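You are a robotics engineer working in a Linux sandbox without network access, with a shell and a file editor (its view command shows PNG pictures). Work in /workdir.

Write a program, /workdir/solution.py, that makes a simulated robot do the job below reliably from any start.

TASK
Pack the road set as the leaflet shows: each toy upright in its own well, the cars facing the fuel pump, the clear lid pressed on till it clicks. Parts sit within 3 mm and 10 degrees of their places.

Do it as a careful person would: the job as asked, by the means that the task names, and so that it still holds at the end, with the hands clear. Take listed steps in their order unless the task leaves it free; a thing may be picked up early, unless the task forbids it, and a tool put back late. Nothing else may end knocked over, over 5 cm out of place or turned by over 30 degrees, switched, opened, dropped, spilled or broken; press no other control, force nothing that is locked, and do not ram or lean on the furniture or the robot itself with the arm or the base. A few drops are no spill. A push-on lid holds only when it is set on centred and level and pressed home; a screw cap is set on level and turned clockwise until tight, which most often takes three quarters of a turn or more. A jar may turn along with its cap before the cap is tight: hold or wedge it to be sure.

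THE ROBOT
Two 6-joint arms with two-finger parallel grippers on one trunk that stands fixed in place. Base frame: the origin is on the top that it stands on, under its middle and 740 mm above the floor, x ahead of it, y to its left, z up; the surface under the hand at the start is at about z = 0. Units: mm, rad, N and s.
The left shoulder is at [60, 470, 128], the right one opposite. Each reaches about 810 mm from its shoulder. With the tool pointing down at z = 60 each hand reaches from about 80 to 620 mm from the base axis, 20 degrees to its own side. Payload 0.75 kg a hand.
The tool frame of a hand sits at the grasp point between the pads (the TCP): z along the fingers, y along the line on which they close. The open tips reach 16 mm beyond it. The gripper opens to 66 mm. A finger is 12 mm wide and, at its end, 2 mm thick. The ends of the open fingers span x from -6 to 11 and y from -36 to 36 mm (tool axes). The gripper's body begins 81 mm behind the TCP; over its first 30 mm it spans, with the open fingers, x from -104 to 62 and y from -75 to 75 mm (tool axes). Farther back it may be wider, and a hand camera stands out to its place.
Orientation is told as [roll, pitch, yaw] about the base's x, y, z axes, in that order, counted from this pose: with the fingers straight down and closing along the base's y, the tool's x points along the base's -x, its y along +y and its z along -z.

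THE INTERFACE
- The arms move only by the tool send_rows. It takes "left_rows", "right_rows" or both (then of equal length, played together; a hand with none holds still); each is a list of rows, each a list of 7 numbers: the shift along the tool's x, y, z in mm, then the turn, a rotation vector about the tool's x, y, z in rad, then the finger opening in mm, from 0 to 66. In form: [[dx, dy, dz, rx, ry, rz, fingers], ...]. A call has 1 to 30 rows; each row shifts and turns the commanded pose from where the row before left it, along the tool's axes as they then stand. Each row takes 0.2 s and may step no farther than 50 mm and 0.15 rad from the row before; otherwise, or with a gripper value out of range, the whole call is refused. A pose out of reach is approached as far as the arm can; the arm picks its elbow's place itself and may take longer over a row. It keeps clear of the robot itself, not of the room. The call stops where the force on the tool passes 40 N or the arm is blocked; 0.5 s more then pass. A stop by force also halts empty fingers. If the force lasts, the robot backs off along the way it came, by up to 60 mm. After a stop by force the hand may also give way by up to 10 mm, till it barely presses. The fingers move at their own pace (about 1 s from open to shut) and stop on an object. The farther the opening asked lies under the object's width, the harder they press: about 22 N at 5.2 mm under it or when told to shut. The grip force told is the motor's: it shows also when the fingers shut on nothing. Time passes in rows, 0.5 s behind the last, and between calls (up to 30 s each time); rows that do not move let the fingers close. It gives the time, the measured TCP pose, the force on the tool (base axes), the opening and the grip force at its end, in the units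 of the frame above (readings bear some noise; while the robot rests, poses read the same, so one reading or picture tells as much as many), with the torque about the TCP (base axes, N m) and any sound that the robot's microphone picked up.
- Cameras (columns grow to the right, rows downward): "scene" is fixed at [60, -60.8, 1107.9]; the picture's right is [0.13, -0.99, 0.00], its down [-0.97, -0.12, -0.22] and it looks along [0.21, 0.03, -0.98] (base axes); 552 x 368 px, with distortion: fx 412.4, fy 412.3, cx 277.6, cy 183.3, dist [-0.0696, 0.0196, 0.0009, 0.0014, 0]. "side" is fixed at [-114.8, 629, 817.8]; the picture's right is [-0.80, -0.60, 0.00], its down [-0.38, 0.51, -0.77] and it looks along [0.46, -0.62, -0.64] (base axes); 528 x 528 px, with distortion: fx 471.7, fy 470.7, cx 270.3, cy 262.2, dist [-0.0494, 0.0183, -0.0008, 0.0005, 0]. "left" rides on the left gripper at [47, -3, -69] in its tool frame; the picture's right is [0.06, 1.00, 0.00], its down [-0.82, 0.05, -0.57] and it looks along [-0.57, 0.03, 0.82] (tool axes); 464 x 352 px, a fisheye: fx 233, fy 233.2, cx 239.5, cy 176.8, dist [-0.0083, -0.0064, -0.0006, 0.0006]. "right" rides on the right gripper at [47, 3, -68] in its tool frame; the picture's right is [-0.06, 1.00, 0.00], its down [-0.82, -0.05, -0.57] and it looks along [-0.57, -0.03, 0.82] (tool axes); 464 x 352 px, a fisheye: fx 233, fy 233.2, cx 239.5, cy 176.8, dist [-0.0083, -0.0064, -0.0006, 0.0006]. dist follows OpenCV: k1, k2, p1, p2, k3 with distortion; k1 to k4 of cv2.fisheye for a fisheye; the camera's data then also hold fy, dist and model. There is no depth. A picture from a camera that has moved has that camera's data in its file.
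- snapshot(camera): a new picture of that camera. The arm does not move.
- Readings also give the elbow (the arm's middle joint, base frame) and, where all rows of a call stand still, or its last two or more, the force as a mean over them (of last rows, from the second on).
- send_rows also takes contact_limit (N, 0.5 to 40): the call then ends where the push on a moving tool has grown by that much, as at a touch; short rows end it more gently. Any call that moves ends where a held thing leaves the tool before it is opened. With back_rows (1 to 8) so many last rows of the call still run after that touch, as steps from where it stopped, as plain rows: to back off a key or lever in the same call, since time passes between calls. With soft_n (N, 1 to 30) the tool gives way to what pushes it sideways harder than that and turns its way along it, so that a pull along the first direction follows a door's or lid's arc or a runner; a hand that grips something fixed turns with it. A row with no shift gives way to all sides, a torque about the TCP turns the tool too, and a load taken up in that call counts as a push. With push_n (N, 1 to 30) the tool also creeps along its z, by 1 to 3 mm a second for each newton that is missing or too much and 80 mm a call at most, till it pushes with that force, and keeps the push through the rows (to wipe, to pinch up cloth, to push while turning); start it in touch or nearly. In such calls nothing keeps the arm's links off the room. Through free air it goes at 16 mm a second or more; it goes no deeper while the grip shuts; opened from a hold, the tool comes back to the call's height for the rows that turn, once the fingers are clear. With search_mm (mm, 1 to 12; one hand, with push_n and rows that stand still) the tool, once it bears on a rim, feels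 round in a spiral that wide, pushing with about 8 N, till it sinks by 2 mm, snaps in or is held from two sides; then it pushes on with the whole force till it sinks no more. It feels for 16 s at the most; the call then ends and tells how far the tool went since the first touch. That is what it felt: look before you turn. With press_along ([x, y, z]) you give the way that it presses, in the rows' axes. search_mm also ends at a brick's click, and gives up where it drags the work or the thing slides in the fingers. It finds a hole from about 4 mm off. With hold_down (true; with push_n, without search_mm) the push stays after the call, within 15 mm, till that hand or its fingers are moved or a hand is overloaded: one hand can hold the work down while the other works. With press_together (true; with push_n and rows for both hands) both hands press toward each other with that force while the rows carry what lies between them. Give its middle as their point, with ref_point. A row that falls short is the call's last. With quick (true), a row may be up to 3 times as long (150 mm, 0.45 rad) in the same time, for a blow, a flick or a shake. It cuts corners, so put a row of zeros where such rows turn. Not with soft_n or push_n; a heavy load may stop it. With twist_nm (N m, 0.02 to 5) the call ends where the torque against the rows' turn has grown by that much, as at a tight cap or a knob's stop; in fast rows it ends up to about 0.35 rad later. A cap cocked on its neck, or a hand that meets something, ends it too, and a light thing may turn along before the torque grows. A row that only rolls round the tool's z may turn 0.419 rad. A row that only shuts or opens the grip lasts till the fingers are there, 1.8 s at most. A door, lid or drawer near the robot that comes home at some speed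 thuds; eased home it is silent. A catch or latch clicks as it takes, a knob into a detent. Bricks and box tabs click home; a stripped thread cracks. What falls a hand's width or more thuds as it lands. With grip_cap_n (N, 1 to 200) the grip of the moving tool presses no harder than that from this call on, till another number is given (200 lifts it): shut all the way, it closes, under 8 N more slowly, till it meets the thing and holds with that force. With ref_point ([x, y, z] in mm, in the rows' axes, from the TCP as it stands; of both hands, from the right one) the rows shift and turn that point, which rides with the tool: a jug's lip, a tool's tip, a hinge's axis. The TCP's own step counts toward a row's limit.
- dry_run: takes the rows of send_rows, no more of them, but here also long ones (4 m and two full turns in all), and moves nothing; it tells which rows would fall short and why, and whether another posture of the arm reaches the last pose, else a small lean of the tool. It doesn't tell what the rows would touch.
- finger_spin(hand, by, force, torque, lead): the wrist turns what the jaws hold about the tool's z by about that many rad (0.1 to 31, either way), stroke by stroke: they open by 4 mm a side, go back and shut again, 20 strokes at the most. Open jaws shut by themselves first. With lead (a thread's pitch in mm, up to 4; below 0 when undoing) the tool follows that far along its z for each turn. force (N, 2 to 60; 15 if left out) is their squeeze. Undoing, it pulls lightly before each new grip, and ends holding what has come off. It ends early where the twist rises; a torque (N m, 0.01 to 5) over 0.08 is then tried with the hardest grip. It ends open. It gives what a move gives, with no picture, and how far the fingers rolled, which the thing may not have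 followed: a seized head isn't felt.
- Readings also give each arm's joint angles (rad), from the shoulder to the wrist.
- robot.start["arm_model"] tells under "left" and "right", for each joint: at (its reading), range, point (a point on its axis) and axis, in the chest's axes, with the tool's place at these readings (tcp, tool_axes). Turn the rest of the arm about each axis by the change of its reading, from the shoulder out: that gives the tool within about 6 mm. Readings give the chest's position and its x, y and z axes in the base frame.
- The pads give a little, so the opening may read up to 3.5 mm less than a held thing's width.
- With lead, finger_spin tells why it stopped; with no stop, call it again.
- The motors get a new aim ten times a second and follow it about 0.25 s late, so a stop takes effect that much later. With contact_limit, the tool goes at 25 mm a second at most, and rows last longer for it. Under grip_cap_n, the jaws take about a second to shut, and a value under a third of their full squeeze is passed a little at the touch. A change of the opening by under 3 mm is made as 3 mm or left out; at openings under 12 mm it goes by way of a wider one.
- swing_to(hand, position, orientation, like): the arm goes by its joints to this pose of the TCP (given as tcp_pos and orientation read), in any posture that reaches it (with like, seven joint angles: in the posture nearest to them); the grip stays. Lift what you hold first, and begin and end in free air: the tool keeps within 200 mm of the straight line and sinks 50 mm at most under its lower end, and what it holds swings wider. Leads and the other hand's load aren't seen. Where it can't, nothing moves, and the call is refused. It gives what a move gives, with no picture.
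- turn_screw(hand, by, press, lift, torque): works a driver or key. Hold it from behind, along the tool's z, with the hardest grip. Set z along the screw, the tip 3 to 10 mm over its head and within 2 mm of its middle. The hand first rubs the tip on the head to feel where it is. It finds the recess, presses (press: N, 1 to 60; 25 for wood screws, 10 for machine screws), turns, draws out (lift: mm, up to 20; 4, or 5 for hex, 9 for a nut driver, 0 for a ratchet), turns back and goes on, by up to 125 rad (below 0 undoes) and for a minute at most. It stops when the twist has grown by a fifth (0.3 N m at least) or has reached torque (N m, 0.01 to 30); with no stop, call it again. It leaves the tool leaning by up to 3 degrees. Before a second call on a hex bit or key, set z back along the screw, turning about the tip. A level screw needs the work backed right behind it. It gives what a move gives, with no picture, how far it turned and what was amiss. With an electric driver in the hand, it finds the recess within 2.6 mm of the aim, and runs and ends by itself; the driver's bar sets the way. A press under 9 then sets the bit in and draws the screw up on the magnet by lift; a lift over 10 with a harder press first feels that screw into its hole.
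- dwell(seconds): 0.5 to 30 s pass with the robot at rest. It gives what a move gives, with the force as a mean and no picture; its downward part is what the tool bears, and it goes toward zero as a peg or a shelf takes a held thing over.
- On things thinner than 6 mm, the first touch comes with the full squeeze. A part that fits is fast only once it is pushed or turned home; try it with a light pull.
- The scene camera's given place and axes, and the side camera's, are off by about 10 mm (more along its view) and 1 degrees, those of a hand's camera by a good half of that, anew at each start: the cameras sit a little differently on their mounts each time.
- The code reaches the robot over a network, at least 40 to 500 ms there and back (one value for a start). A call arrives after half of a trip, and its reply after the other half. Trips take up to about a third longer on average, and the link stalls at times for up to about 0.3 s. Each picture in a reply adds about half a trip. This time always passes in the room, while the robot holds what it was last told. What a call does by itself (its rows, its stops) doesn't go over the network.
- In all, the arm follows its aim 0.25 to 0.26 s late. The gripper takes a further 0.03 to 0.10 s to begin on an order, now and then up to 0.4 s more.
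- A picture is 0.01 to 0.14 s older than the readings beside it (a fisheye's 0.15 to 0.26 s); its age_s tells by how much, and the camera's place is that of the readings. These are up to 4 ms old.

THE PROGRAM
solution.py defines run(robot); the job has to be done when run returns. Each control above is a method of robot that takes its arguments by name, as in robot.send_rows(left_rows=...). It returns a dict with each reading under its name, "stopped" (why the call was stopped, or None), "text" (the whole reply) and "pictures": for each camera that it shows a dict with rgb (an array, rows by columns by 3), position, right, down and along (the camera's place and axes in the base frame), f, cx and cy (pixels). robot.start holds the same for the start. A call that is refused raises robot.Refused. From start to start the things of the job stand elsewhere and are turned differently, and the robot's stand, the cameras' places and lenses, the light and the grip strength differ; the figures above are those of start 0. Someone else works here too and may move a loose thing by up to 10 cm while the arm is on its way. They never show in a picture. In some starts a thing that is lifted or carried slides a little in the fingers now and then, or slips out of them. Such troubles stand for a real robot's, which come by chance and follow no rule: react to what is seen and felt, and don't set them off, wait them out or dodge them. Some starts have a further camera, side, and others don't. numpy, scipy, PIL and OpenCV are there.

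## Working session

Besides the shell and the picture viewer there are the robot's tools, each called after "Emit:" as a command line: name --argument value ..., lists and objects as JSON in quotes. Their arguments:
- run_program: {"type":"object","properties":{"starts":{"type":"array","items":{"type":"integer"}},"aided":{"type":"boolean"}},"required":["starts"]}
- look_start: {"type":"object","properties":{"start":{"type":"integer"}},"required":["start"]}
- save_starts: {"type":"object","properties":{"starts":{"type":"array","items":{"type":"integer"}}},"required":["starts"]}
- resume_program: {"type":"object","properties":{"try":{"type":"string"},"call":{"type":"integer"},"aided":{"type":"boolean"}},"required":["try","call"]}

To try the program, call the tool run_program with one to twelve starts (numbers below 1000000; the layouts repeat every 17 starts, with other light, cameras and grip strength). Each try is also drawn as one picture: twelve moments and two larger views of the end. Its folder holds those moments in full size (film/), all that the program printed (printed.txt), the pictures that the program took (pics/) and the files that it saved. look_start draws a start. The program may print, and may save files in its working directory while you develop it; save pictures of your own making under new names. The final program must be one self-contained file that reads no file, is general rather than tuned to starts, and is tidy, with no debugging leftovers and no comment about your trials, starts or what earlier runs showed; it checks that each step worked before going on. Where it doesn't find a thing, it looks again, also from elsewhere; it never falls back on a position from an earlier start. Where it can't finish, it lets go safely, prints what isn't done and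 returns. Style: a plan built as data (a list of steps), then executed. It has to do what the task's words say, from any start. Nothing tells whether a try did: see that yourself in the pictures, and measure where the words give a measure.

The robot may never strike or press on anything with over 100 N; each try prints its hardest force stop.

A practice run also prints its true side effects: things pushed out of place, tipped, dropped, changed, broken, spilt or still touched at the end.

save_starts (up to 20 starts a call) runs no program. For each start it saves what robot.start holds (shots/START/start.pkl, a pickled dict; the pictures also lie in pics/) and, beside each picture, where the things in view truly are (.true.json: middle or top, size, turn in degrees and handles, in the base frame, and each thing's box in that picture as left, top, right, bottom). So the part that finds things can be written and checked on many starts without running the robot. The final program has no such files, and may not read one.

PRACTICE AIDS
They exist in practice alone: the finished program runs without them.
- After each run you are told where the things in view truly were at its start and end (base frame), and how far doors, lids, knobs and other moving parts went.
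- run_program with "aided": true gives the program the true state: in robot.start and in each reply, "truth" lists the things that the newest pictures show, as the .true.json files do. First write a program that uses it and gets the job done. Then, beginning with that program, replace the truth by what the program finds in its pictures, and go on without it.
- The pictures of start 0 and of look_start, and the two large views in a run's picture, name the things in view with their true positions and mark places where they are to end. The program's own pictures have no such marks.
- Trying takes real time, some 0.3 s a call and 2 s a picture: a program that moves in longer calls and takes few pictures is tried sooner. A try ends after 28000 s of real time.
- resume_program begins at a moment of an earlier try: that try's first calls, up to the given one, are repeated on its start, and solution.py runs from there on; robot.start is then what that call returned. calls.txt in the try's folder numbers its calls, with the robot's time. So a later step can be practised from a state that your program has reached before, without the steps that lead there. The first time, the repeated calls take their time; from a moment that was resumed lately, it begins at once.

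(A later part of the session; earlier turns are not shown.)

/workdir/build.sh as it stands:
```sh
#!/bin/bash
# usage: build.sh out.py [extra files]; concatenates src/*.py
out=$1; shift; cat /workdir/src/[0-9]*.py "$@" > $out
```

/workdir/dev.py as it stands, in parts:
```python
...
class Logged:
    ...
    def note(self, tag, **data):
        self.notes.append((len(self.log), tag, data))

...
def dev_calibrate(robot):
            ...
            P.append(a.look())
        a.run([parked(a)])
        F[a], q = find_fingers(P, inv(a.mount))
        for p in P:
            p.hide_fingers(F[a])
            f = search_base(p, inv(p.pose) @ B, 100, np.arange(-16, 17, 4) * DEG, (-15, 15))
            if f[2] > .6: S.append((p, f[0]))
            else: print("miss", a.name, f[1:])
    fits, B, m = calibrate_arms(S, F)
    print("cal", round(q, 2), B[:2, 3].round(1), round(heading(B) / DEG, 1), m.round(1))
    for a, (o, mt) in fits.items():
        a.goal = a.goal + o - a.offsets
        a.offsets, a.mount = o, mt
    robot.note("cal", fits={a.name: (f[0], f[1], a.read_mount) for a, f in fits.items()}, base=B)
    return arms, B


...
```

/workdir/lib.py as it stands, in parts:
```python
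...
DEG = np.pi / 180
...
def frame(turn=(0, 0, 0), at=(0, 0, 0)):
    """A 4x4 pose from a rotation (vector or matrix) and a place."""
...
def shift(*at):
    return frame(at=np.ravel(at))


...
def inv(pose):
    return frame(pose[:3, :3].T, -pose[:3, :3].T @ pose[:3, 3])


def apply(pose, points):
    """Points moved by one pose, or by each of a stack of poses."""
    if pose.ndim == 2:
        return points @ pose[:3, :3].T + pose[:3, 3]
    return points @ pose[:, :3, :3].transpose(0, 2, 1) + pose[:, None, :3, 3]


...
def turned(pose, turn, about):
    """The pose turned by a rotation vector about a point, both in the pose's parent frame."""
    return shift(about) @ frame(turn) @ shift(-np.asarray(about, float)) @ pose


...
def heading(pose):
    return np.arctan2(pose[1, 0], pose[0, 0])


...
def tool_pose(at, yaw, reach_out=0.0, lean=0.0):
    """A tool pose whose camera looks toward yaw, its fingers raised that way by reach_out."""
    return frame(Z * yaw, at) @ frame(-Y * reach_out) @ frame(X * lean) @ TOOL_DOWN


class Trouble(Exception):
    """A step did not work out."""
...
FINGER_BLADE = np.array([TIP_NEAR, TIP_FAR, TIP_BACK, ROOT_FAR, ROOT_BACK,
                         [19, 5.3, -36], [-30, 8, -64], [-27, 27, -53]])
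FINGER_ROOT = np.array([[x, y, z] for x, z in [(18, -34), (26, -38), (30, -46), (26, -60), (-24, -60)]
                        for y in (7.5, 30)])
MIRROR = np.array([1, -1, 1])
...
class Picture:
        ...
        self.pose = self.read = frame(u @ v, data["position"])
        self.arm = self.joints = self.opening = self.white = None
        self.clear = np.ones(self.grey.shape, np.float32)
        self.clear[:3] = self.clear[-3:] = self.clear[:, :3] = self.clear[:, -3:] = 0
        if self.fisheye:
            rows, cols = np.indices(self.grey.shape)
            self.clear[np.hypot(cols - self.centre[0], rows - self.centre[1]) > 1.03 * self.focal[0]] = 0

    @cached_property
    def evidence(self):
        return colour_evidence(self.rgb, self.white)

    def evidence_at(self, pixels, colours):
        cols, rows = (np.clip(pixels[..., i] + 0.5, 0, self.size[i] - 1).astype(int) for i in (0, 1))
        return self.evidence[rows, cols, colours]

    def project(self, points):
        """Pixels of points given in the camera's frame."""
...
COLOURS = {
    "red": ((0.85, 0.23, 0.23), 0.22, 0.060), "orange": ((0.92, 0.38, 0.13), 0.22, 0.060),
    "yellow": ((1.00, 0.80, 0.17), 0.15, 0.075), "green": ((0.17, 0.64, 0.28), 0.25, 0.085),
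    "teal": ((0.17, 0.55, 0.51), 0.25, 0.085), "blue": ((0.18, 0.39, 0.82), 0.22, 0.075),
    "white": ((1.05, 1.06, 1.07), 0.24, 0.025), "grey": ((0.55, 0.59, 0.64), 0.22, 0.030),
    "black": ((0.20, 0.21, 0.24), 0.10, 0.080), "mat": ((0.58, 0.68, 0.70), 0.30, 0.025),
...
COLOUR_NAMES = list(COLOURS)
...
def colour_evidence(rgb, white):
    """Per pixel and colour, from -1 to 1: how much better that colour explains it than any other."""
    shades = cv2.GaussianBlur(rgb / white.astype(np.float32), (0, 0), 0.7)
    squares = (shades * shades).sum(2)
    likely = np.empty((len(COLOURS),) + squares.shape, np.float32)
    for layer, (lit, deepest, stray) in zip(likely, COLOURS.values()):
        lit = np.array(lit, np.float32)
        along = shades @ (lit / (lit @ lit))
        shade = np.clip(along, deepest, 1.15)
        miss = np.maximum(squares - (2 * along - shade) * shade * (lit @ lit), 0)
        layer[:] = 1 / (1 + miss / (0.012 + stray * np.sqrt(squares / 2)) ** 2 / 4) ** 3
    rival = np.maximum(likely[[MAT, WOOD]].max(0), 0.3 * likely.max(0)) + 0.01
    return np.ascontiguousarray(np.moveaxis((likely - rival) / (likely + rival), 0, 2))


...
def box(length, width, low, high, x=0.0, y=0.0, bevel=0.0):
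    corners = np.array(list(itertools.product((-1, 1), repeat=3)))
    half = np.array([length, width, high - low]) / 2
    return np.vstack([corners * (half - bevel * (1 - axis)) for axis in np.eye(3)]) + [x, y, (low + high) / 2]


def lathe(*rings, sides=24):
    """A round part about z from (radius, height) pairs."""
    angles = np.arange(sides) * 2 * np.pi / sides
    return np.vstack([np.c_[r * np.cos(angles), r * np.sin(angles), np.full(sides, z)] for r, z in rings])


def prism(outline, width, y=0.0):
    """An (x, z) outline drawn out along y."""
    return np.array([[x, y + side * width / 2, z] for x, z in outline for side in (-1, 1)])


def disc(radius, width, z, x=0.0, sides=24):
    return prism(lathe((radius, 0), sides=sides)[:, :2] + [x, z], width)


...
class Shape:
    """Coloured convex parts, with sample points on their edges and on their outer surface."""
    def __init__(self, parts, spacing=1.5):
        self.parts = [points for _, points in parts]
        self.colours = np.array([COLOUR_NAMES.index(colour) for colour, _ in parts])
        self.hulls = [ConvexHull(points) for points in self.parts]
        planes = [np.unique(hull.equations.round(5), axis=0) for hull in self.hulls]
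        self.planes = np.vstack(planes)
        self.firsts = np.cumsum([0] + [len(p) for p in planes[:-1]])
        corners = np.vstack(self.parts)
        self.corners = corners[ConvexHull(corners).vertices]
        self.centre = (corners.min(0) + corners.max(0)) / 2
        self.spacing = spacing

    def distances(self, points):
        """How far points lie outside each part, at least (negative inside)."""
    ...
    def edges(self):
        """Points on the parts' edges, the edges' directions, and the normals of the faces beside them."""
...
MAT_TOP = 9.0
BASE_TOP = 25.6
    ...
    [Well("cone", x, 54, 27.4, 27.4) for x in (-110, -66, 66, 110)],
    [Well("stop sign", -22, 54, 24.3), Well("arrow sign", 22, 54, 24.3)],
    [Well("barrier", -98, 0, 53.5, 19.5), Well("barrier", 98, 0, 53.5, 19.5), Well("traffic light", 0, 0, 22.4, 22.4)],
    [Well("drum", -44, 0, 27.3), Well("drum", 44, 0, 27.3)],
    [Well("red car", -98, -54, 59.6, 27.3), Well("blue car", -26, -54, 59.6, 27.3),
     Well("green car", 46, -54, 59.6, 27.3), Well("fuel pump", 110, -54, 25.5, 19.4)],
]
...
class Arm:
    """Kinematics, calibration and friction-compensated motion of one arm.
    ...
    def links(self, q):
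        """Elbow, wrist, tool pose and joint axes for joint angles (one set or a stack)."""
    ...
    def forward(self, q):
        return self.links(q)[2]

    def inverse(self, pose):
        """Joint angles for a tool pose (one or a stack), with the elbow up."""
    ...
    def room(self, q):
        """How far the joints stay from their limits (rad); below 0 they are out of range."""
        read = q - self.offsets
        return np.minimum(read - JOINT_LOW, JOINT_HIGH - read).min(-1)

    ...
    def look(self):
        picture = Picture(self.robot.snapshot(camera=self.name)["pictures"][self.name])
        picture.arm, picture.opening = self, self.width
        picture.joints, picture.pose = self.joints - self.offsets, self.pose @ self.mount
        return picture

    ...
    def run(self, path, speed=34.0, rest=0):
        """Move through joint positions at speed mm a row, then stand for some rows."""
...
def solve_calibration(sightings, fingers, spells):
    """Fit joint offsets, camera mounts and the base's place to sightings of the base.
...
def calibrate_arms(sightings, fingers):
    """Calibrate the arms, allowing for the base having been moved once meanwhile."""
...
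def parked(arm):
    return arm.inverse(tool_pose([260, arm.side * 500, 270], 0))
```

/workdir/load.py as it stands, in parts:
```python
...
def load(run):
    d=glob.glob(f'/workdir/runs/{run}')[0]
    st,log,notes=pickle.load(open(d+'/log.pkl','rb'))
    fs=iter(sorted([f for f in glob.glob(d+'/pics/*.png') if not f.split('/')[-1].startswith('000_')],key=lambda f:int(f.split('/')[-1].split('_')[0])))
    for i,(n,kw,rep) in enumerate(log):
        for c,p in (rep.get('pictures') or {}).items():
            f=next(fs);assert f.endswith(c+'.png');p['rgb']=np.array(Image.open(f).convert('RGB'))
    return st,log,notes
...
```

View /workdir/v/a.png

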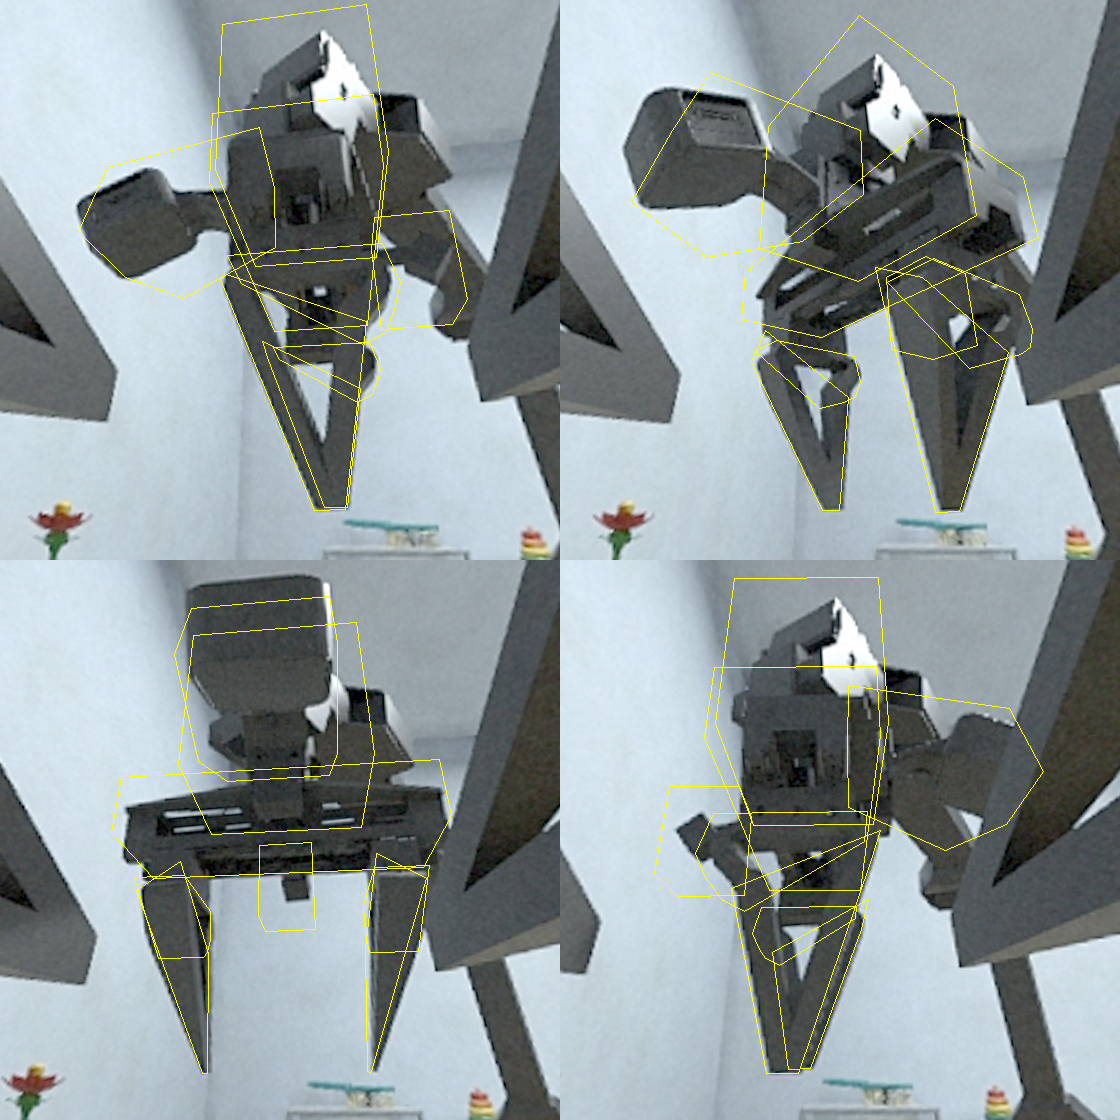

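```bash
cd /workdir
python - <<'E'
s=open('src/22_colours.py').read()
old=s[s.index("    for layer, (lit"):s.index("    rival =")]
new='''    sums = shades.sum(2)
    for layer, (name, (lit, deepest, stray)) in zip(likely, COLOURS.items()):
        lit = np.array(lit, np.float32)
        along = shades @ lit
        spread = 4 * (0.012 + stray * np.sqrt(squares / 2)) ** 2
        shade = np.clip(along / (lit @ lit), deepest, 1.15)
        layer[:] = 1 / (1 + np.maximum(squares - 2 * shade * along + shade * shade * (lit @ lit), 0) / spread) ** 3
        if name not in ("mat", "wood"):
            glare = np.clip((sums - 0.9 * lit.sum()) / 3, 0, 0.7)
            miss = squares - 1.8 * along + 0.81 * (lit @ lit) + glare * (3 * glare - 2 * sums + 1.8 * lit.sum())
            np.maximum(layer, (0.04 if name == "black" else 0.25) / (1 + np.maximum(miss, 0) / spread) ** 3, out=layer)
'''
s=s.replace(old,new)
open('src/22_colours.py','w').write(s)
s=open('src/25_shapes.py').read()
s=s.replace("""        self.spacing = spacing

""","""        self.radius = np.linalg.norm(self.corners - self.centre, axis=1).max()
        self.spacing = spacing

""")
s=s.replace('''    @cached_property
    def surface(self):''','''    def skin(self, spacing):
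        """Points that cover the outer surface, its edges and corners first."""
        points = np.vstack([self.corners, self.edges[:, 0], self.surface[0]])
        kept, nearest = [0], np.full(len(points), np.inf)
        while True:
            nearest = np.minimum(nearest, np.linalg.norm(points - points[kept[-1]], axis=1))
            open_corners = nearest[:len(self.corners)] > spacing / 3
            if not open_corners.any() and nearest.max() < spacing:
                return points[kept]
            kept.append(nearest[:len(self.corners) if open_corners.any() else None].argmax())

    @cached_property
    def surface(self):''')
open('src/25_shapes.py','w').write(s)
E
cat > src/35_toys.py <<'E'
# ---------------------------------------------------------------- the toys

PRINT = 0.04


class Kind(Shape):
    """A kind of toy, standing on its origin.

    turns: how many turns about its upright axis leave it looking the same. downs: the ways it can lie.
    pinches: (point, closing axis, width, demerit) for the fingertips."""

    def __init__(self, colour, parts, turns, downs, pinches, flips=False):
        super().__init__(parts)
        self.colour, self.downs, self.pinches = COLOUR_NAMES.index(colour), downs, pinches
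        self.height = self.corners[:, 2].max()
        self.turns = turns
        self.alike = [frame(Z * 2 * np.pi * i / turns) for i in range(turns)]
        if flips:
            self.alike += [turned(pose, X * np.pi, self.centre) for pose in self.alike]

    @cached_property
    def rests(self):
        """The poses in which it rests on a level floor, the upright one first."""
        planes, poses = ConvexHull(self.corners).equations, []
        for down in self.downs:
            toward = planes[:, :3] @ down
            face = planes[np.argmax(toward / -(planes[:, :3] @ self.centre + planes[:, 3]))]
            pose = frame(Rotation.align_vectors([-Z], [face[:3]])[0].as_matrix())
            poses.append(shift(-apply(pose, self.centre) * [1, 1, 0] - Z * face[3]) @ pose)
        return poses


def cone():
    rings = [(10.3 - 0.15 * (z - 4), z) for z in (4, 19.3, 29, 44)]
    parts = [("orange", box(26, 26, 0, 4))]
    parts += [(colour, lathe(*rings[i:i + 2])) for i, colour in enumerate(("orange", "white", "orange"))]
    return Kind("orange", parts, 4, [-Z, X], [(Z * 26, Y, 14, 0), (Z * 19, Y, 16, 0.3)])


def drum():
    parts = [("yellow", lathe((12.8, 0), (12.8, 38)))]
    parts += [("black", lathe((12.82, z - 0.8), (12.82, z + 0.8))) for z in (12.4, 25.6)]
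    return Kind("yellow", parts, 12, [-Z, X], [(Z * 24, Y, 25.6, 0)], flips=True)


def sign(colour, *marks):
    parts = [("grey", lathe((11.5, 0), (11.5, 5.5))), ("grey", lathe((3, 5), (3, 31), sides=12)), (colour, disc(12.5, 6.7, 42.5))]
    parts += [("white", prism(np.array(mark) + [0, 42.5], 6.7 + PRINT)) for mark in marks]
    return Kind(colour, parts, 2, [-Z, Y], [(Z * 39, Y, 6.7, 0), (Z * 42.5, X, 25, 1.5), (Z * 22, X, 6, 2)])


def barrier():
    parts = [("white", box(52, 18, 0, 5.7)), ("white", box(52, 8, 22.7, 38))]
    parts += [("white", box(6, 7, 5, 23, x)) for x in (-18, 18)]
    for x in (-25.6, -8.1, 9.4):
        stripe = prism([(x, 23), (x + 9, 23), (x + 16.5, 37.7), (x + 7.5, 37.7)], 0.4 + PRINT, -3.8)
        parts += [("red", stripe), ("red", stripe * [-1, -1, 1])]
    return Kind("white", parts, 2, [-Z, Y], [(Z * 28, Y, 8, 0), (Z * 29, X, 52, 1.5)])


def traffic_light():
    parts = [("black", box(21, 21, 0, 6)), ("grey", lathe((3.5, 5), (3.5, 28), sides=12)), ("black", box(15, 15, 27, 59))]
    for colour, z in (("green", 32.9), ("yellow", 43), ("red", 53.1)):
        lamp = disc(4.7, 15 + PRINT, z, sides=12)
        parts += [(colour, lamp), (colour, lamp[:, [1, 0, 2]])]
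    return Kind("black", parts, 4, [-Z, X], [(Z * 41, Y, 15, 0), (Z * 34, Y, 15, 0.3)])


def fuel_pump():
    parts = [("black", box(24, 18, 0, 6)), ("teal", box(20, 13.8, 5, 45.7, bevel=1)),
             ("white", lathe((3.1, 45.7), (5.5, 50.3), (3.1, 55), sides=12)), ("white", box(14.5, 13.8 + PRINT, 30.8, 42.4)),
             ("black", box(10.4, 13.8 + 2 * PRINT, 34.5, 38.8)), ("white", box(18, 13.8 + PRINT, 18.4, 23.3))]
    return Kind("teal", parts, 2, [-Z, X, Y], [(Z * 32, Y, 13.8, 0), (Z * 32, X, 20, 0.4)])


def car(colour):
    parts = [(colour, box(58, 24, 3.6, 17, bevel=1.8)), (colour, box(29, 22, 28.3, 29, -9.6)),
             ("black", prism([(-25.8, 16.5), (11.7, 16.5), (4.7, 28.5), (-23.9, 28.5)], 21.2))]
    for x in (-18.5, 18.5):
        parts += [("black", disc(6, 26, 6, x, 16)), ("grey", disc(3.2, 26 + PRINT, 6, x, 8))]
    return Kind(colour, parts, 1, [-Z, Y, -Y, Z], [(np.array([-4, 0, 20]), Y, 21.2, 0), (Z * 11, Y, 24, 1), (Z * 11, X, 58, 2)])


KINDS = {
    "red car": car("red"), "blue car": car("blue"), "green car": car("green"), "drum": drum(), "cone": cone(),
    "fuel pump": fuel_pump(),
    "stop sign": sign("red", [(-8.1, -2.6), (8.1, -2.6), (8.1, 2.6), (-8.1, 2.6)]),
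    "arrow sign": sign("blue", [(-1.9, -8.6), (1.9, -8.6), (1.9, 0), (-1.9, 0)], [(-6.6, 0), (6.6, 0), (0, 8.6)]),
    "barrier": barrier(), "traffic light": traffic_light(),
}


@dataclass(eq=False)
class Thing:
    """Something whose pose is known; a toy that has been packed also knows its well."""
    name: str
    shape: Shape
    pose: np.ndarray
    well: Well = None

    @property
    def centre(self):
        return apply(self.pose, self.shape.centre)


E
cat > src/50_world.py <<'E'
# ---------------------------------------------------------------- free space and paths

def solid(*parts):
    return Shape([("grey", part) for part in parts], spacing=4)


FINGER_SKIN = solid(FINGER_BLADE, FINGER_ROOT).skin(6.5)
BODY_SKIN = solid(box(60, 152, -113, -79), box(28, 26, -88, -58, 50), box(74, 92, -235, -111),
                  prism([(-108, -100), (-72, -88), (-25, -98), (-25, -152), (-102, -152)], 56)).skin(15)
LINK_RADIUS = 42.0
MAST = solid(lathe((58, 0), (58, 90), sides=10), lathe((31, 0), (31, 700), sides=8))
ARM_FOOT = solid(lathe((108, 0), (108, 45), (70, 100), (70, 190), sides=10))
BASE_BLOCK = solid(box(290, 180, MAT_TOP - BASE_TOP, 0), *(box(290, 7, -9, 5.4, y=y) for y in (-86.5, 86.5)),
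                   *(box(7, 180, -9, 5.4, x=x) for x in (-141.5, 141.5)))
FAR = 30.0


def hand_points(opening):
    finger = FINGER_SKIN + Y * opening / 2
    return np.vstack([finger, finger * MIRROR, BODY_SKIN])


class World:
    """What is known to stand on the table."""

    def __init__(self, arms):
        self.fixtures = [Thing("mast", MAST, np.eye(4))]
        self.fixtures += [Thing("arm foot", ARM_FOOT, shift(arm.shoulder * [1, 1, 0])) for arm in arms]
        self.toys = []
        self.base = self.lid = self.mat = None

    def things(self, without=()):
        return [thing for thing in self.fixtures + self.toys + [self.base, self.lid] if thing and thing not in without]

    def beyond_mat(self, points):
        """How far points lie outside the mat's outline (negative on it)."""
        if self.mat is None:
            return np.full(points.shape[:-1], -FAR)
        return (points[..., :2] @ self.mat[:, :2].T + self.mat[:, 2]).max(-1)

    def distances(self, points, without=(), far=FAR):
        """Each point's distance from the table and the things on it, up to far."""
        flat = points.reshape(-1, 3)
        free = np.minimum(flat[:, 2], far)
        low = np.flatnonzero(flat[:, 2] < far + MAT_TOP)
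        free[low] = np.minimum(free[low], np.maximum(flat[low, 2] - MAT_TOP, self.beyond_mat(flat[low])))
        columns = np.ascontiguousarray(flat.T)
        for thing in self.things(without):
            corners = apply(thing.pose, thing.shape.corners)
            near = np.flatnonzero(abs(columns[1] - thing.centre[1]) < abs(corners[:, 1] - thing.centre[1]).max() + far)
            for axis in (0, 2):
                values = columns[axis, near]
                near = near[(values > corners[:, axis].min() - far) & (values < corners[:, axis].max() + far)]
            if len(near):
                free[near] = np.minimum(free[near], thing.shape.distances(apply(inv(thing.pose), flat[near])).min(1))
        return free.reshape(points.shape[:-1])

    def clearance(self, arm, q, points, without=(), far=FAR):
        """For a stack of joint positions, the least room that the forearm and the tool's points have."""
        elbow, wrist, tool, _ = arm.links(q)
        forearm = wrist[:, None] + (elbow - wrist)[:, None] * np.linspace(0, 1, 7)[:, None]
        return np.minimum(self.distances(apply(tool, points), without, far).min(1),
                          self.distances(forearm, without, far + LINK_RADIUS).min(1) - LINK_RADIUS)

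    def route(self, arm, goal, points, without=()):
        """Joint positions that lead from where the arm is to the goal with room to spare."""
        def tight(path):
            steps = np.vstack([np.linspace(a, b, 2 + int((abs(b - a) * [30, 30, 25, 14, 14, 9]).max()))
                               for a, b in zip(path, path[1:])])
            return self.clearance(arm, steps, points, without).min() < needed

        start = arm.goal
        needed = min(14, self.clearance(arm, np.array([start, goal]), points, without).min() - 2)
        detours = [[]]
        for rise in (25, 55, 100):
            detours.append([arm.inverse(shift(Z * rise) @ arm.forward(q)) for q in (start, goal)])
        detours += [[(start + goal) / 2 + [0, -lift, 0, 0, 0, 0]] for lift in (0.1, 0.25)]
        random = np.random.default_rng(0)
        for spread in np.linspace(0.15, 0.7, 150):
            detours.append([start + (goal - start) * part + random.normal(0, spread, 6) * [0.6, 0.5, 0.5, 0.3, 0.5, 1]
                            - [0, 0.1, 0, 0, 0, 0] for part in ((0.5,) if spread < 0.4 else (0.2, 0.8))])
        for detour in detours:
            if all(arm.room(q) > 0 for q in detour) and not tight([start, *detour, goal]):
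                return [*detour, goal]
        raise Trouble(f"no free path for the {arm.name} arm")


E
cat > e5.py <<'E'


SURVEY = {"right": [((120, -170, 200), 0, -10), ((370, -60, 180), 0, 15), ((370, -300, 180), 0, 15), ((220, -300, 190), 60, -10), ((330, -460, 150), 75, 20), ((380, -440, 170), 105, 0),
          ((380, -220, 190), 165, -10), ((180, -230, 190), -150, 20), ((430, -340, 160), 180, -10)],
          "left": [((370, 280, 200), -135, 0), ((130, 180, 160), -90, 20), ((160, -10, 200), 15, -10), ((370, 150, 190), 0, 10), ((280, 300, 190), 0, 0)]}


def experiment(robot):
    arms, B = dev_calibrate(robot)
    W = World(arms.values())
    W.fixtures += [Thing("back", solid(box(300, 1200, 0, 300, 670)), np.eye(4)), Thing("low", solid(box(600, 1200, 0, 115, 300)), np.eye(4))]
    robot.note("truth", truth=robot.snapshot(camera="scene").get("truth"))
    for h, views in SURVEY.items():
        a = arms[h]
        for at, yaw, ro in views:
            a.run(W.route(a, a.inverse(tool_pose(at, yaw * DEG, ro * DEG)), hand_points(66)), rest=1)
            a.look(); robot.note("survey")
        a.run(W.route(a, parked(a), hand_points(66)))
    robot.note("truth", truth=robot.snapshot(camera="scene").get("truth"))
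E
python - <<'E'
s=open('/workdir/dev.py').read()
s=s.replace("fits, B, m = calibrate_arms(S, F)","fits, B, m = solve_calibration(S, F, [0] * len(S))").replace('print("cal", round(q, 2), B[:2, 3].round(1), round(heading(B) / DEG, 1), m.round(1))','print("cal", B[:2, 3].round(1), m.max().round(1))')
open('/workdir/dev.py','w').write(s)
E
./build.sh lib.py; ./build.sh solution.py dev.py e5.py; cat > t2.py <<'E'
import time;t=time.time()
from solution import *
print(time.time()-t,len(FINGER_SKIN),len(BODY_SKIN))
class R: pass
r=R();r.start=pickle.load(open('shots/0/start.pkl','rb'));arms={h:Arm(r,h) for h in('right','left')}
W = World(arms.values())
W.fixtures += [Thing("back", solid(box(300, 1200, 0, 300, 670)), np.eye(4)), Thing("low", solid(box(600, 1200, 0, 115, 300)), np.eye(4))]
for h,views in SURVEY.items():
    a=arms[h];a.goal=parked(a)
    for at,yaw,ro in views:
        t=time.time();q=a.inverse(tool_pose(at, yaw * DEG, ro * DEG));p=W.route(a,q,hand_points(66));print(h,at,q.round(1),a.room(q).round(2),len(p),W.clearance(a,q[None],hand_points(66)).round(),round(time.time()-t,2));a.goal=q
for n,k in KINDS.items(): print(n,[(np.degrees(np.arccos(p[2,2])).round(1),apply(p,k.corners)[:,2].min().round(2)) for p in k.rests])
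E
python t2.py | sed 's/np.float64//g'
```

```text
0.8176727294921875 101 180
right (120, -170, 200) [ 1.3 -0.1  1.8  0.2  1.5  1.2] 0.63 1 [30.] 0.0
right (370, -60, 180) [ 1.   0.5  1.1 -0.2  1.4  1. ] 0.57 1 [30.] 0.0
right (370, -300, 180) [ 0.6 -0.1  1.9 -0.2  1.2  0.6] 0.95 1 [30.] 0.0
right (220, -300, 190) [ 0.8 -0.3  2.  -0.   1.6 -0.2] 0.54 1 [30.] 0.0
right (330, -460, 150) [-0.2 -0.3  2.2  0.4  1.3 -1.6] 0.83 1 [17.] 0.0
right (380, -440, 170) [ 0.1 -0.1  1.9  0.   1.4 -1.7] 0.77 1 [30.] 0.0
right (380, -220, 190) [ 0.7  0.1  1.6 -0.1  1.4 -2.1] 0.77 1 [30.] 0.0
right (180, -230, 190) [ 1.  -0.1  1.8  0.2  1.7 -2.7] 0.25 1 [30.] 0.0
right (430, -340, 160) [ 0.4  0.   1.8 -0.1  1.2 -2.8] 0.18 1 [29.] 0.0
left (370, 280, 200) [-0.5  0.   1.6  0.   1.5  1.8] 0.65 1 [30.] 0.0
left (130, 180, 160) [-1.3 -0.4  2.2 -0.1  1.   0.4] 0.77 1 [27.] 0.0
left (160, -10, 200) [-1.3  0.5  1.  -0.2  1.7 -1.6] 0.44 1 [30.] 0.0
left (370, 150, 190) [-0.9  0.2  1.4  0.1  1.4 -0.9] 0.74 1 [30.] 0.0
left (280, 300, 190) [-0.7 -0.3  2.   0.   1.4 -0.7] 0.71 1 [30.] 0.0
red car [((0.0), (0.0)), ((96.7), (-0.0)), ((96.7), (-0.0)), ((180.0), (0.0))]
blue car [((0.0), (0.0)), ((96.7), (-0.0)), ((96.7), (-0.0)), ((180.0), (0.0))]
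green car [((0.0), (0.0)), ((96.7), (-0.0)), ((96.7), (-0.0)), ((180.0), (0.0))]
drum [((0.0), (0.0)), ((90.0), (-0.0))]
cone [((0.0), (0.0)), ((102.3), (-0.0))]
fuel pump [((0.0), (0.0)), ((93.0), (-0.0)), ((93.1), (0.0))]
stop sign [((0.0), (0.0)), ((99.3), (0.0))]
arrow sign [((0.0), (0.0)), ((99.3), (0.0))]
barrier [((0.0), (0.0)), ((98.8), (-0.0))]
traffic light [((0.0), (0.0)), ((93.2), (-0.0))]
```

Emit:
run_program --starts '[18,20,21,23,25,26,29,31,32]' --aided true

```text
start 18: the program ran to its end; ended at 137 s after 63 calls; force stops 0; side effects: none; picture: runs/007_start18/film.png
truly, at the start (base frame, mm): road set base middle [354.0, 20.0, 20.0], turned -90.0 degrees; traffic cone middle [496.0, -103.0, 31.0], turned -97.0 degrees; traffic cone middle [328.0, -360.0, 31.0], turned 1.0 degrees; traffic cone middle [466.0, -445.0, 27.0], turned -129.0 degrees; traffic cone middle [454.0, -384.0, 31.0], turned -75.0 degrees; stop sign middle [442.0, -164.0, 37.0], turned -63.0 degrees; arrow sign middle [423.0, -316.0, 37.0], turned 153.0 degrees; road barrier middle [339.0, -194.0, 28.0], turned 77.0 degrees; toy drum middle [300.0, -459.0, 13.0], turned -5.0 degrees; road barrier middle [304.0, -295.0, 28.0], turned -84.0 degrees; toy drum middle [395.0, -235.0, 28.0], turned -21.0 degrees; traffic light middle [357.0, -322.0, 39.0], turned 163.0 degrees; little red car middle [168.0, -335.0, 21.0], turned -61.0 degrees; little blue car middle [204.0, -89.0, 24.0], turned -22.0 degrees; little green car middle [186.0, -34.0, 24.0], turned -5.0 degrees; fuel pump middle [253.0, -331.0, 37.0], turned 168.0 degrees
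truly, at the end (base frame, mm): road set base middle [354.0, 20.0, 20.0], turned -90.0 degrees; traffic cone middle [496.0, -103.0, 31.0], turned -97.0 degrees; traffic cone middle [328.0, -360.0, 31.0], turned 1.0 degrees; traffic cone middle [466.0, -445.0, 27.0], turned -129.0 degrees; traffic cone middle [454.0, -384.0, 31.0], turned -75.0 degrees; stop sign middle [442.0, -164.0, 37.0], turned -63.0 degrees; arrow sign middle [423.0, -316.0, 37.0], turned 153.0 degrees; road barrier middle [339.0, -194.0, 28.0], turned 77.0 degrees; toy drum middle [300.0, -459.0, 13.0], turned -5.0 degrees; road barrier middle [304.0, -295.0, 28.0], turned -84.0 degrees; toy drum middle [395.0, -235.0, 28.0], turned -21.0 degrees; traffic light middle [357.0, -322.0, 39.0], turned 163.0 degrees; little red car middle [168.0, -335.0, 21.0], turned -61.0 degrees; little blue car middle [204.0, -89.0, 24.0], turned -22.0 degrees; little green car middle [186.0, -34.0, 24.0], turned -5.0 degrees; fuel pump middle [253.0, -331.0, 37.0], turned 168.0 degrees
cal [350.6  19.8] 0.9

start 20: the program ran to its end; ended at 115 s after 64 calls; force stops 0; side effects: none; picture: runs/007_start20/film.png
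truly, at the start (base frame, mm): road set base middle [354.0, 20.0, 20.0], turned -90.0 degrees; traffic cone middle [473.0, -164.0, 31.0], turned -140.0 degrees; traffic cone middle [454.0, -248.0, 31.0], turned -93.0 degrees; traffic cone middle [420.0, -425.0, 31.0], turned 152.0 degrees; traffic cone middle [387.0, -358.0, 31.0], turned 16.0 degrees; stop sign middle [394.0, -166.0, 37.0], turned -57.0 degrees; arrow sign middle [413.0, -286.0, 37.0], turned -12.0 degrees; road barrier middle [459.0, -209.0, 28.0], turned -179.0 degrees; toy drum middle [532.0, -248.0, 13.0], turned -90.0 degrees; road barrier middle [304.0, -295.0, 28.0], turned -84.0 degrees; toy drum middle [494.0, -454.0, 13.0], turned 0.0 degrees; traffic light middle [496.0, -325.0, 39.0], turned 129.0 degrees; little red car middle [209.0, -113.0, 24.0], turned -37.0 degrees; little blue car middle [122.0, -44.0, 15.0], turned -154.0 degrees; little green car middle [205.0, -34.0, 24.0], turned 159.0 degrees; fuel pump middle [127.0, -186.0, 11.0], turned 13.0 degrees
truly, at the end (base frame, mm): road set base middle [354.0, 20.0, 20.0], turned -90.0 degrees; traffic cone middle [473.0, -164.0, 31.0], turned -140.0 degrees; traffic cone middle [454.0, -248.0, 31.0], turned -93.0 degrees; traffic cone middle [420.0, -425.0, 31.0], turned 152.0 degrees; traffic cone middle [387.0, -358.0, 31.0], turned 16.0 degrees; stop sign middle [394.0, -166.0, 37.0], turned -57.0 degrees; arrow sign middle [413.0, -286.0, 37.0], turned -12.0 degrees; road barrier middle [459.0, -209.0, 28.0], turned -179.0 degrees; toy drum middle [532.0, -248.0, 13.0], turned -90.0 degrees; road barrier middle [304.0, -295.0, 28.0], turned -84.0 degrees; toy drum middle [494.0, -454.0, 13.0], turned 0.0 degrees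; traffic light middle [496.0, -325.0, 39.0], turned 129.0 degrees; little red car middle [209.0, -113.0, 24.0], turned -37.0 degrees; little blue car middle [122.0, -44.0, 15.0], turned -154.0 degrees; little green car middle [205.0, -34.0, 24.0], turned 159.0 degrees; fuel pump middle [127.0, -186.0, 11.0], turned 13.0 degrees
cal [346.6  19. ] 1.5

start 21: the program ran to its end; ended at 118 s after 63 calls; force stops 0; side effects: none; picture: runs/007_start21/film.png
truly, at the start (base frame, mm): road set base middle [354.0, 20.0, 20.0], turned -90.0 degrees; traffic cone middle [408.0, -190.0, 31.0], turned -7.0 degrees; traffic cone middle [406.0, -317.0, 31.0], turned -19.0 degrees; traffic cone middle [382.0, -378.0, 31.0], turned -112.0 degrees; traffic cone middle [466.0, -341.0, 31.0], turned 118.0 degrees; stop sign middle [487.0, 80.0, 37.0], turned 63.0 degrees; arrow sign middle [472.0, -265.0, 37.0], turned -178.0 degrees; road barrier middle [343.0, -209.0, 28.0], turned -78.0 degrees; toy drum middle [506.0, -466.0, 13.0], turned 12.0 degrees; road barrier middle [304.0, -295.0, 28.0], turned -84.0 degrees; toy drum middle [382.0, -269.0, 28.0], turned -58.0 degrees; traffic light middle [414.0, -424.0, 39.0], turned -122.0 degrees; little red car middle [97.0, -215.0, 15.0], turned -14.0 degrees; little blue car middle [191.0, -176.0, 24.0], turned 50.0 degrees; little green car middle [122.0, -19.0, 15.0], turned -97.0 degrees; fuel pump middle [217.0, -483.0, 11.0], turned -119.0 degrees
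truly, at the end (base frame, mm): road set base middle [354.0, 20.0, 20.0], turned -90.0 degrees; traffic cone middle [408.0, -190.0, 31.0], turned -7.0 degrees; traffic cone middle [406.0, -317.0, 31.0], turned -19.0 degrees; traffic cone middle [382.0, -378.0, 31.0], turned -112.0 degrees; traffic cone middle [466.0, -341.0, 31.0], turned 118.0 degrees; stop sign middle [487.0, 80.0, 37.0], turned 63.0 degrees; arrow sign middle [472.0, -265.0, 37.0], turned -178.0 degrees; road barrier middle [343.0, -209.0, 28.0], turned -78.0 degrees; toy drum middle [506.0, -466.0, 13.0], turned 12.0 degrees; road barrier middle [304.0, -295.0, 28.0], turned -84.0 degrees; toy drum middle [382.0, -269.0, 28.0], turned -58.0 degrees; traffic light middle [414.0, -424.0, 39.0], turned -122.0 degrees; little red car middle [97.0, -215.0, 15.0], turned -14.0 degrees; little blue car middle [191.0, -176.0, 24.0], turned 50.0 degrees; little green car middle [122.0, -19.0, 15.0], turned -97.0 degrees; fuel pump middle [217.0, -483.0, 11.0], turned -119.0 degrees
cal [347.7  24.5] 1.4

start 23: the program ran to its end; ended at 121 s after 63 calls; force stops 0; side effects: none; picture: runs/007_start23/film.png
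truly, at the start (base frame, mm): road set base middle [354.0, 20.0, 20.0], turned -90.0 degrees; traffic cone middle [476.0, -26.0, 31.0], turned -112.0 degrees; traffic cone middle [513.0, -422.0, 22.0], turned 90.0 degrees; traffic cone middle [441.0, -469.0, 9.0], turned -159.0 degrees; traffic cone middle [479.0, -350.0, 31.0], turned 11.0 degrees; stop sign middle [441.0, -216.0, 37.0], turned 31.0 degrees; arrow sign middle [379.0, -248.0, 37.0], turned -81.0 degrees; road barrier middle [341.0, -184.0, 28.0], turned -172.0 degrees; toy drum middle [359.0, -346.0, 28.0], turned 120.0 degrees; road barrier middle [304.0, -329.0, 28.0], turned 108.0 degrees; toy drum middle [302.0, -259.0, 28.0], turned -154.0 degrees; traffic light middle [329.0, -410.0, 39.0], turned -113.0 degrees; little red car middle [88.0, -302.0, 15.0], turned -96.0 degrees; little blue car middle [178.0, -303.0, 24.0], turned 146.0 degrees; little green car middle [188.0, -162.0, 24.0], turned 66.0 degrees; fuel pump middle [93.0, -227.0, 28.0], turned 27.0 degrees
truly, at the end (base frame, mm): road set base middle [354.0, 20.0, 20.0], turned -90.0 degrees; traffic cone middle [476.0, -26.0, 31.0], turned -112.0 degrees; traffic cone middle [513.0, -422.0, 22.0], turned 90.0 degrees; traffic cone middle [441.0, -469.0, 9.0], turned -159.0 degrees; traffic cone middle [479.0, -350.0, 31.0], turned 11.0 degrees; stop sign middle [441.0, -216.0, 37.0], turned 31.0 degrees; arrow sign middle [379.0, -248.0, 37.0], turned -81.0 degrees; road barrier middle [341.0, -184.0, 28.0], turned -172.0 degrees; toy drum middle [359.0, -346.0, 28.0], turned 120.0 degrees; road barrier middle [304.0, -329.0, 28.0], turned 108.0 degrees; toy drum middle [302.0, -259.0, 28.0], turned -154.0 degrees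; traffic light middle [329.0, -410.0, 39.0], turned -113.0 degrees; little red car middle [88.0, -302.0, 15.0], turned -96.0 degrees; little blue car middle [178.0, -303.0, 24.0], turned 146.0 degrees; little green car middle [188.0, -162.0, 24.0], turned 66.0 degrees; fuel pump middle [93.0, -227.0, 28.0], turned 27.0 degrees
cal [358.  19.] 1.4

start 25: the program ran to its end; ended at 112 s after 63 calls; force stops 0; side effects: none; picture: runs/007_start25/film.png
truly, at the start (base frame, mm): road set base middle [406.0, 43.0, 20.0], turned 92.0 degrees; traffic cone middle [497.0, -217.0, 31.0], turned -22.0 degrees; traffic cone middle [454.0, -248.0, 31.0], turned -93.0 degrees; traffic cone middle [429.0, -316.0, 31.0], turned -55.0 degrees; traffic cone middle [474.0, -399.0, 31.0], turned 61.0 degrees; stop sign middle [480.0, -143.0, 37.0], turned -50.0 degrees; arrow sign middle [430.0, -364.0, 37.0], turned -5.0 degrees; road barrier middle [321.0, -149.0, 28.0], turned -50.0 degrees; toy drum middle [335.0, -298.0, 28.0], turned 125.0 degrees; road barrier middle [341.0, -358.0, 28.0], turned 90.0 degrees; toy drum middle [371.0, -428.0, 28.0], turned -167.0 degrees; traffic light middle [298.0, -406.0, 39.0], turned -165.0 degrees; little red car middle [219.0, -331.0, 24.0], turned 79.0 degrees; little blue car middle [144.0, 71.0, 15.0], turned 40.0 degrees; little green car middle [143.0, -161.0, 13.0], turned 97.0 degrees; fuel pump middle [123.0, -317.0, 28.0], turned -22.0 degrees
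truly, at the end (base frame, mm): road set base middle [406.0, 43.0, 20.0], turned 92.0 degrees; traffic cone middle [497.0, -217.0, 31.0], turned -22.0 degrees; traffic cone middle [454.0, -248.0, 31.0], turned -93.0 degrees; traffic cone middle [429.0, -316.0, 31.0], turned -55.0 degrees; traffic cone middle [474.0, -399.0, 31.0], turned 61.0 degrees; stop sign middle [480.0, -143.0, 37.0], turned -50.0 degrees; arrow sign middle [430.0, -364.0, 37.0], turned -5.0 degrees; road barrier middle [321.0, -149.0, 28.0], turned -50.0 degrees; toy drum middle [335.0, -298.0, 28.0], turned 125.0 degrees; road barrier middle [341.0, -358.0, 28.0], turned 90.0 degrees; toy drum middle [371.0, -428.0, 28.0], turned -167.0 degrees; traffic light middle [298.0, -406.0, 39.0], turned -165.0 degrees; little red car middle [219.0, -331.0, 24.0], turned 79.0 degrees; little blue car middle [144.0, 71.0, 15.0], turned 40.0 degrees; little green car middle [143.0, -161.0, 13.0], turned 97.0 degrees; fuel pump middle [123.0, -317.0, 28.0], turned -22.0 degrees
cal [401.2  44.9] 1.8

start 26: the program ran to its end; ended at 121 s after 64 calls; force stops 0; side effects: none; picture: runs/007_start26/film.png
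truly, at the start (base frame, mm): road set base middle [354.0, -30.0, 20.0], turned -90.0 degrees; traffic cone middle [494.0, -192.0, 31.0], turned 20.0 degrees; traffic cone middle [476.0, -349.0, 31.0], turned 126.0 degrees; traffic cone middle [425.0, -366.0, 31.0], turned 165.0 degrees; traffic cone middle [458.0, -475.0, 31.0], turned -47.0 degrees; stop sign middle [494.0, -143.0, 37.0], turned -1.0 degrees; arrow sign middle [328.0, -288.0, 37.0], turned -70.0 degrees; road barrier middle [395.0, -232.0, 28.0], turned -11.0 degrees; toy drum middle [384.0, -303.0, 28.0], turned 136.0 degrees; road barrier middle [310.0, -387.0, 28.0], turned 93.0 degrees; toy drum middle [393.0, -478.0, 28.0], turned -144.0 degrees; traffic light middle [342.0, -441.0, 39.0], turned 161.0 degrees; little red car middle [184.0, -115.0, 24.0], turned 159.0 degrees; little blue car middle [113.0, -20.0, 15.0], turned 126.0 degrees; little green car middle [144.0, -220.0, 13.0], turned -104.0 degrees; fuel pump middle [237.0, -386.0, 37.0], turned 89.0 degrees
truly, at the end (base frame, mm): road set base middle [354.0, -30.0, 20.0], turned -90.0 degrees; traffic cone middle [494.0, -192.0, 31.0], turned 20.0 degrees; traffic cone middle [476.0, -349.0, 31.0], turned 126.0 degrees; traffic cone middle [425.0, -366.0, 31.0], turned 165.0 degrees; traffic cone middle [458.0, -475.0, 31.0], turned -47.0 degrees; stop sign middle [494.0, -143.0, 37.0], turned -1.0 degrees; arrow sign middle [328.0, -288.0, 37.0], turned -70.0 degrees; road barrier middle [395.0, -232.0, 28.0], turned -11.0 degrees; toy drum middle [384.0, -303.0, 28.0], turned 136.0 degrees; road barrier middle [310.0, -387.0, 28.0], turned 93.0 degrees; toy drum middle [393.0, -478.0, 28.0], turned -144.0 degrees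; traffic light middle [342.0, -441.0, 39.0], turned 161.0 degrees; little red car middle [184.0, -115.0, 24.0], turned 159.0 degrees; little blue car middle [113.0, -20.0, 15.0], turned 126.0 degrees; little green car middle [144.0, -220.0, 13.0], turned -104.0 degrees; fuel pump middle [237.0, -386.0, 37.0], turned 89.0 degrees
cal [352.4 -30.4] 0.7

start 29: the program ran to its end; ended at 15 s after 11 calls; force stops 0; side effects: none; picture: runs/007_start29/film.png
truly, at the start (base frame, mm): road set base middle [341.0, 16.0, 20.0], turned -90.0 degrees; traffic cone middle [471.0, -73.0, 31.0], turned -169.0 degrees; traffic cone middle [454.0, -322.0, 31.0], turned 151.0 degrees; traffic cone middle [511.0, -262.0, 22.0], turned -176.0 degrees; traffic cone middle [425.0, -370.0, 31.0], turned -48.0 degrees; stop sign middle [391.0, -168.0, 37.0], turned 165.0 degrees; arrow sign middle [458.0, -425.0, 37.0], turned 21.0 degrees; road barrier middle [300.0, -211.0, 28.0], turned -48.0 degrees; toy drum middle [406.0, -318.0, 28.0], turned -72.0 degrees; road barrier middle [350.0, -312.0, 28.0], turned -38.0 degrees; toy drum middle [330.0, -464.0, 13.0], turned -179.0 degrees; traffic light middle [305.0, -365.0, 39.0], turned 129.0 degrees; little red car middle [210.0, -377.0, 24.0], turned 55.0 degrees; little blue car middle [184.0, -97.0, 24.0], turned 101.0 degrees; little green car middle [131.0, -267.0, 15.0], turned 24.0 degrees; fuel pump middle [295.0, -481.0, 8.0], turned 39.0 degrees
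truly, at the end (base frame, mm): road set base middle [341.0, 16.0, 20.0], turned -90.0 degrees; traffic cone middle [471.0, -73.0, 31.0], turned -169.0 degrees; traffic cone middle [454.0, -322.0, 31.0], turned 151.0 degrees; traffic cone middle [511.0, -262.0, 22.0], turned -176.0 degrees; traffic cone middle [425.0, -370.0, 31.0], turned -48.0 degrees; stop sign middle [391.0, -168.0, 37.0], turned 165.0 degrees; arrow sign middle [458.0, -425.0, 37.0], turned 21.0 degrees; road barrier middle [300.0, -211.0, 28.0], turned -48.0 degrees; toy drum middle [406.0, -318.0, 28.0], turned -72.0 degrees; road barrier middle [350.0, -312.0, 28.0], turned -38.0 degrees; toy drum middle [330.0, -464.0, 13.0], turned -179.0 degrees; traffic light middle [305.0, -365.0, 39.0], turned 129.0 degrees; little red car middle [210.0, -377.0, 24.0], turned 55.0 degrees; little blue car middle [184.0, -97.0, 24.0], turned 101.0 degrees; little green car middle [131.0, -267.0, 15.0], turned 24.0 degrees; fuel pump middle [295.0, -481.0, 8.0], turned 39.0 degrees
^^^
  File "solution.py", line 1104, in dev_calibrate
    a.run([a.inverse(calibration_pose(a, B, v))], rest=1)
    ~~~~~^^^^^^^^^^^^^^^^^^^^^^^^^^^^^^^^^^^^^^^^^^^^^^^^
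  File "solution.py", line 864, in run
    return self.send(rows + [[0.0] * 6 + [float(self.opening)]] * rest)
           ~~~~~~~~~^^^^^^^^^^^^^^^^^^^^^^^^^^^^^^^^^^^^^^^^^^^^^^^^^^^
  File "solution.py", line 847, in send
    self.reply = self.robot.send_rows(**{f"{self.name}_rows": rows[first:first + 30]}, **options)
                 ~~~~~~~~~~~~~~~~~~~~^^^^^^^^^^^^^^^^^^^^^^^^^^^^^^^^^^^^^^^^^^^^^^^^^^^^^^^^^^^^
  File "solution.py", line 1073, in call
    rep = f(**kw)
           ~~~~~~~~~~~~^^
Refused: row 2 steps farther than a row can; nothing moved

start 31: the program ran to its end; ended at 120 s after 63 calls; force stops 0; side effects: none; picture: runs/007_start31/film.png
truly, at the start (base frame, mm): road set base middle [354.0, 20.0, 20.0], turned -90.0 degrees; traffic cone middle [477.0, 59.0, 31.0], turned -24.0 degrees; traffic cone middle [434.0, -262.0, 31.0], turned -144.0 degrees; traffic cone middle [397.0, -338.0, 31.0], turned -97.0 degrees; traffic cone middle [473.0, -425.0, 31.0], turned 120.0 degrees; stop sign middle [492.0, -2.0, 37.0], turned -176.0 degrees; arrow sign middle [467.0, -376.0, 37.0], turned 138.0 degrees; road barrier middle [311.0, -232.0, 28.0], turned -158.0 degrees; toy drum middle [495.0, -248.0, 28.0], turned 157.0 degrees; road barrier middle [316.0, -427.0, 28.0], turned -175.0 degrees; toy drum middle [369.0, -243.0, 28.0], turned 120.0 degrees; traffic light middle [295.0, -354.0, 39.0], turned -54.0 degrees; little red car middle [239.0, -256.0, 24.0], turned -81.0 degrees; little blue car middle [72.0, -315.0, 15.0], turned 113.0 degrees; little green car middle [184.0, 53.0, 24.0], turned -111.0 degrees; fuel pump middle [142.0, -204.0, 8.0], turned -33.0 degrees
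truly, at the end (base frame, mm): road set base middle [354.0, 20.0, 20.0], turned -90.0 degrees; traffic cone middle [477.0, 59.0, 31.0], turned -24.0 degrees; traffic cone middle [434.0, -262.0, 31.0], turned -144.0 degrees; traffic cone middle [397.0, -338.0, 31.0], turned -97.0 degrees; traffic cone middle [473.0, -425.0, 31.0], turned 120.0 degrees; stop sign middle [492.0, -2.0, 37.0], turned -176.0 degrees; arrow sign middle [467.0, -376.0, 37.0], turned 138.0 degrees; road barrier middle [311.0, -232.0, 28.0], turned -158.0 degrees; toy drum middle [495.0, -248.0, 28.0], turned 157.0 degrees; road barrier middle [316.0, -427.0, 28.0], turned -175.0 degrees; toy drum middle [369.0, -243.0, 28.0], turned 120.0 degrees; traffic light middle [295.0, -354.0, 39.0], turned -54.0 degrees; little red car middle [239.0, -256.0, 24.0], turned -81.0 degrees; little blue car middle [72.0, -315.0, 15.0], turned 113.0 degrees; little green car middle [184.0, 53.0, 24.0], turned -111.0 degrees; fuel pump middle [142.0, -204.0, 8.0], turned -33.0 degrees
cal [356.8  17.3] 1.4

start 32: the program ran to its end; ended at 142 s after 63 calls; force stops 0; side effects: none; picture: runs/007_start32/film.png
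truly, at the start (base frame, mm): road set base middle [386.0, 39.0, 20.0], turned -93.0 degrees; traffic cone middle [454.0, -180.0, 31.0], turned -102.0 degrees; traffic cone middle [375.0, -443.0, 22.0], turned -92.0 degrees; traffic cone middle [456.0, -256.0, 31.0], turned 165.0 degrees; traffic cone middle [402.0, -266.0, 31.0], turned -89.0 degrees; stop sign middle [358.0, -149.0, 37.0], turned 34.0 degrees; arrow sign middle [363.0, -240.0, 37.0], turned -174.0 degrees; road barrier middle [304.0, -200.0, 28.0], turned -96.0 degrees; toy drum middle [476.0, -413.0, 28.0], turned -96.0 degrees; road barrier middle [333.0, -327.0, 28.0], turned 72.0 degrees; toy drum middle [390.0, -317.0, 28.0], turned -98.0 degrees; traffic light middle [493.0, -327.0, 39.0], turned -83.0 degrees; little red car middle [121.0, 33.0, 15.0], turned -92.0 degrees; little blue car middle [50.0, -318.0, 15.0], turned 99.0 degrees; little green car middle [229.0, -10.0, 24.0], turned -162.0 degrees; fuel pump middle [144.0, -263.0, 8.0], turned -92.0 degrees
truly, at the end (base frame, mm): road set base middle [386.0, 39.0, 20.0], turned -93.0 degrees; traffic cone middle [454.0, -180.0, 31.0], turned -102.0 degrees; traffic cone middle [375.0, -443.0, 22.0], turned -92.0 degrees; traffic cone middle [456.0, -256.0, 31.0], turned 165.0 degrees; traffic cone middle [402.0, -266.0, 31.0], turned -89.0 degrees; stop sign middle [358.0, -149.0, 37.0], turned 34.0 degrees; arrow sign middle [363.0, -240.0, 37.0], turned -174.0 degrees; road barrier middle [304.0, -200.0, 28.0], turned -96.0 degrees; toy drum middle [476.0, -413.0, 28.0], turned -96.0 degrees; road barrier middle [333.0, -327.0, 28.0], turned 72.0 degrees; toy drum middle [390.0, -317.0, 28.0], turned -98.0 degrees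; traffic light middle [493.0, -327.0, 39.0], turned -83.0 degrees; little red car middle [121.0, 33.0, 15.0], turned -92.0 degrees; little blue car middle [50.0, -318.0, 15.0], turned 99.0 degrees; little green car middle [229.0, -10.0, 24.0], turned -162.0 degrees; fuel pump middle [144.0, -263.0, 8.0], turned -92.0 degrees
cal [386.5  41.7] 1.1
```

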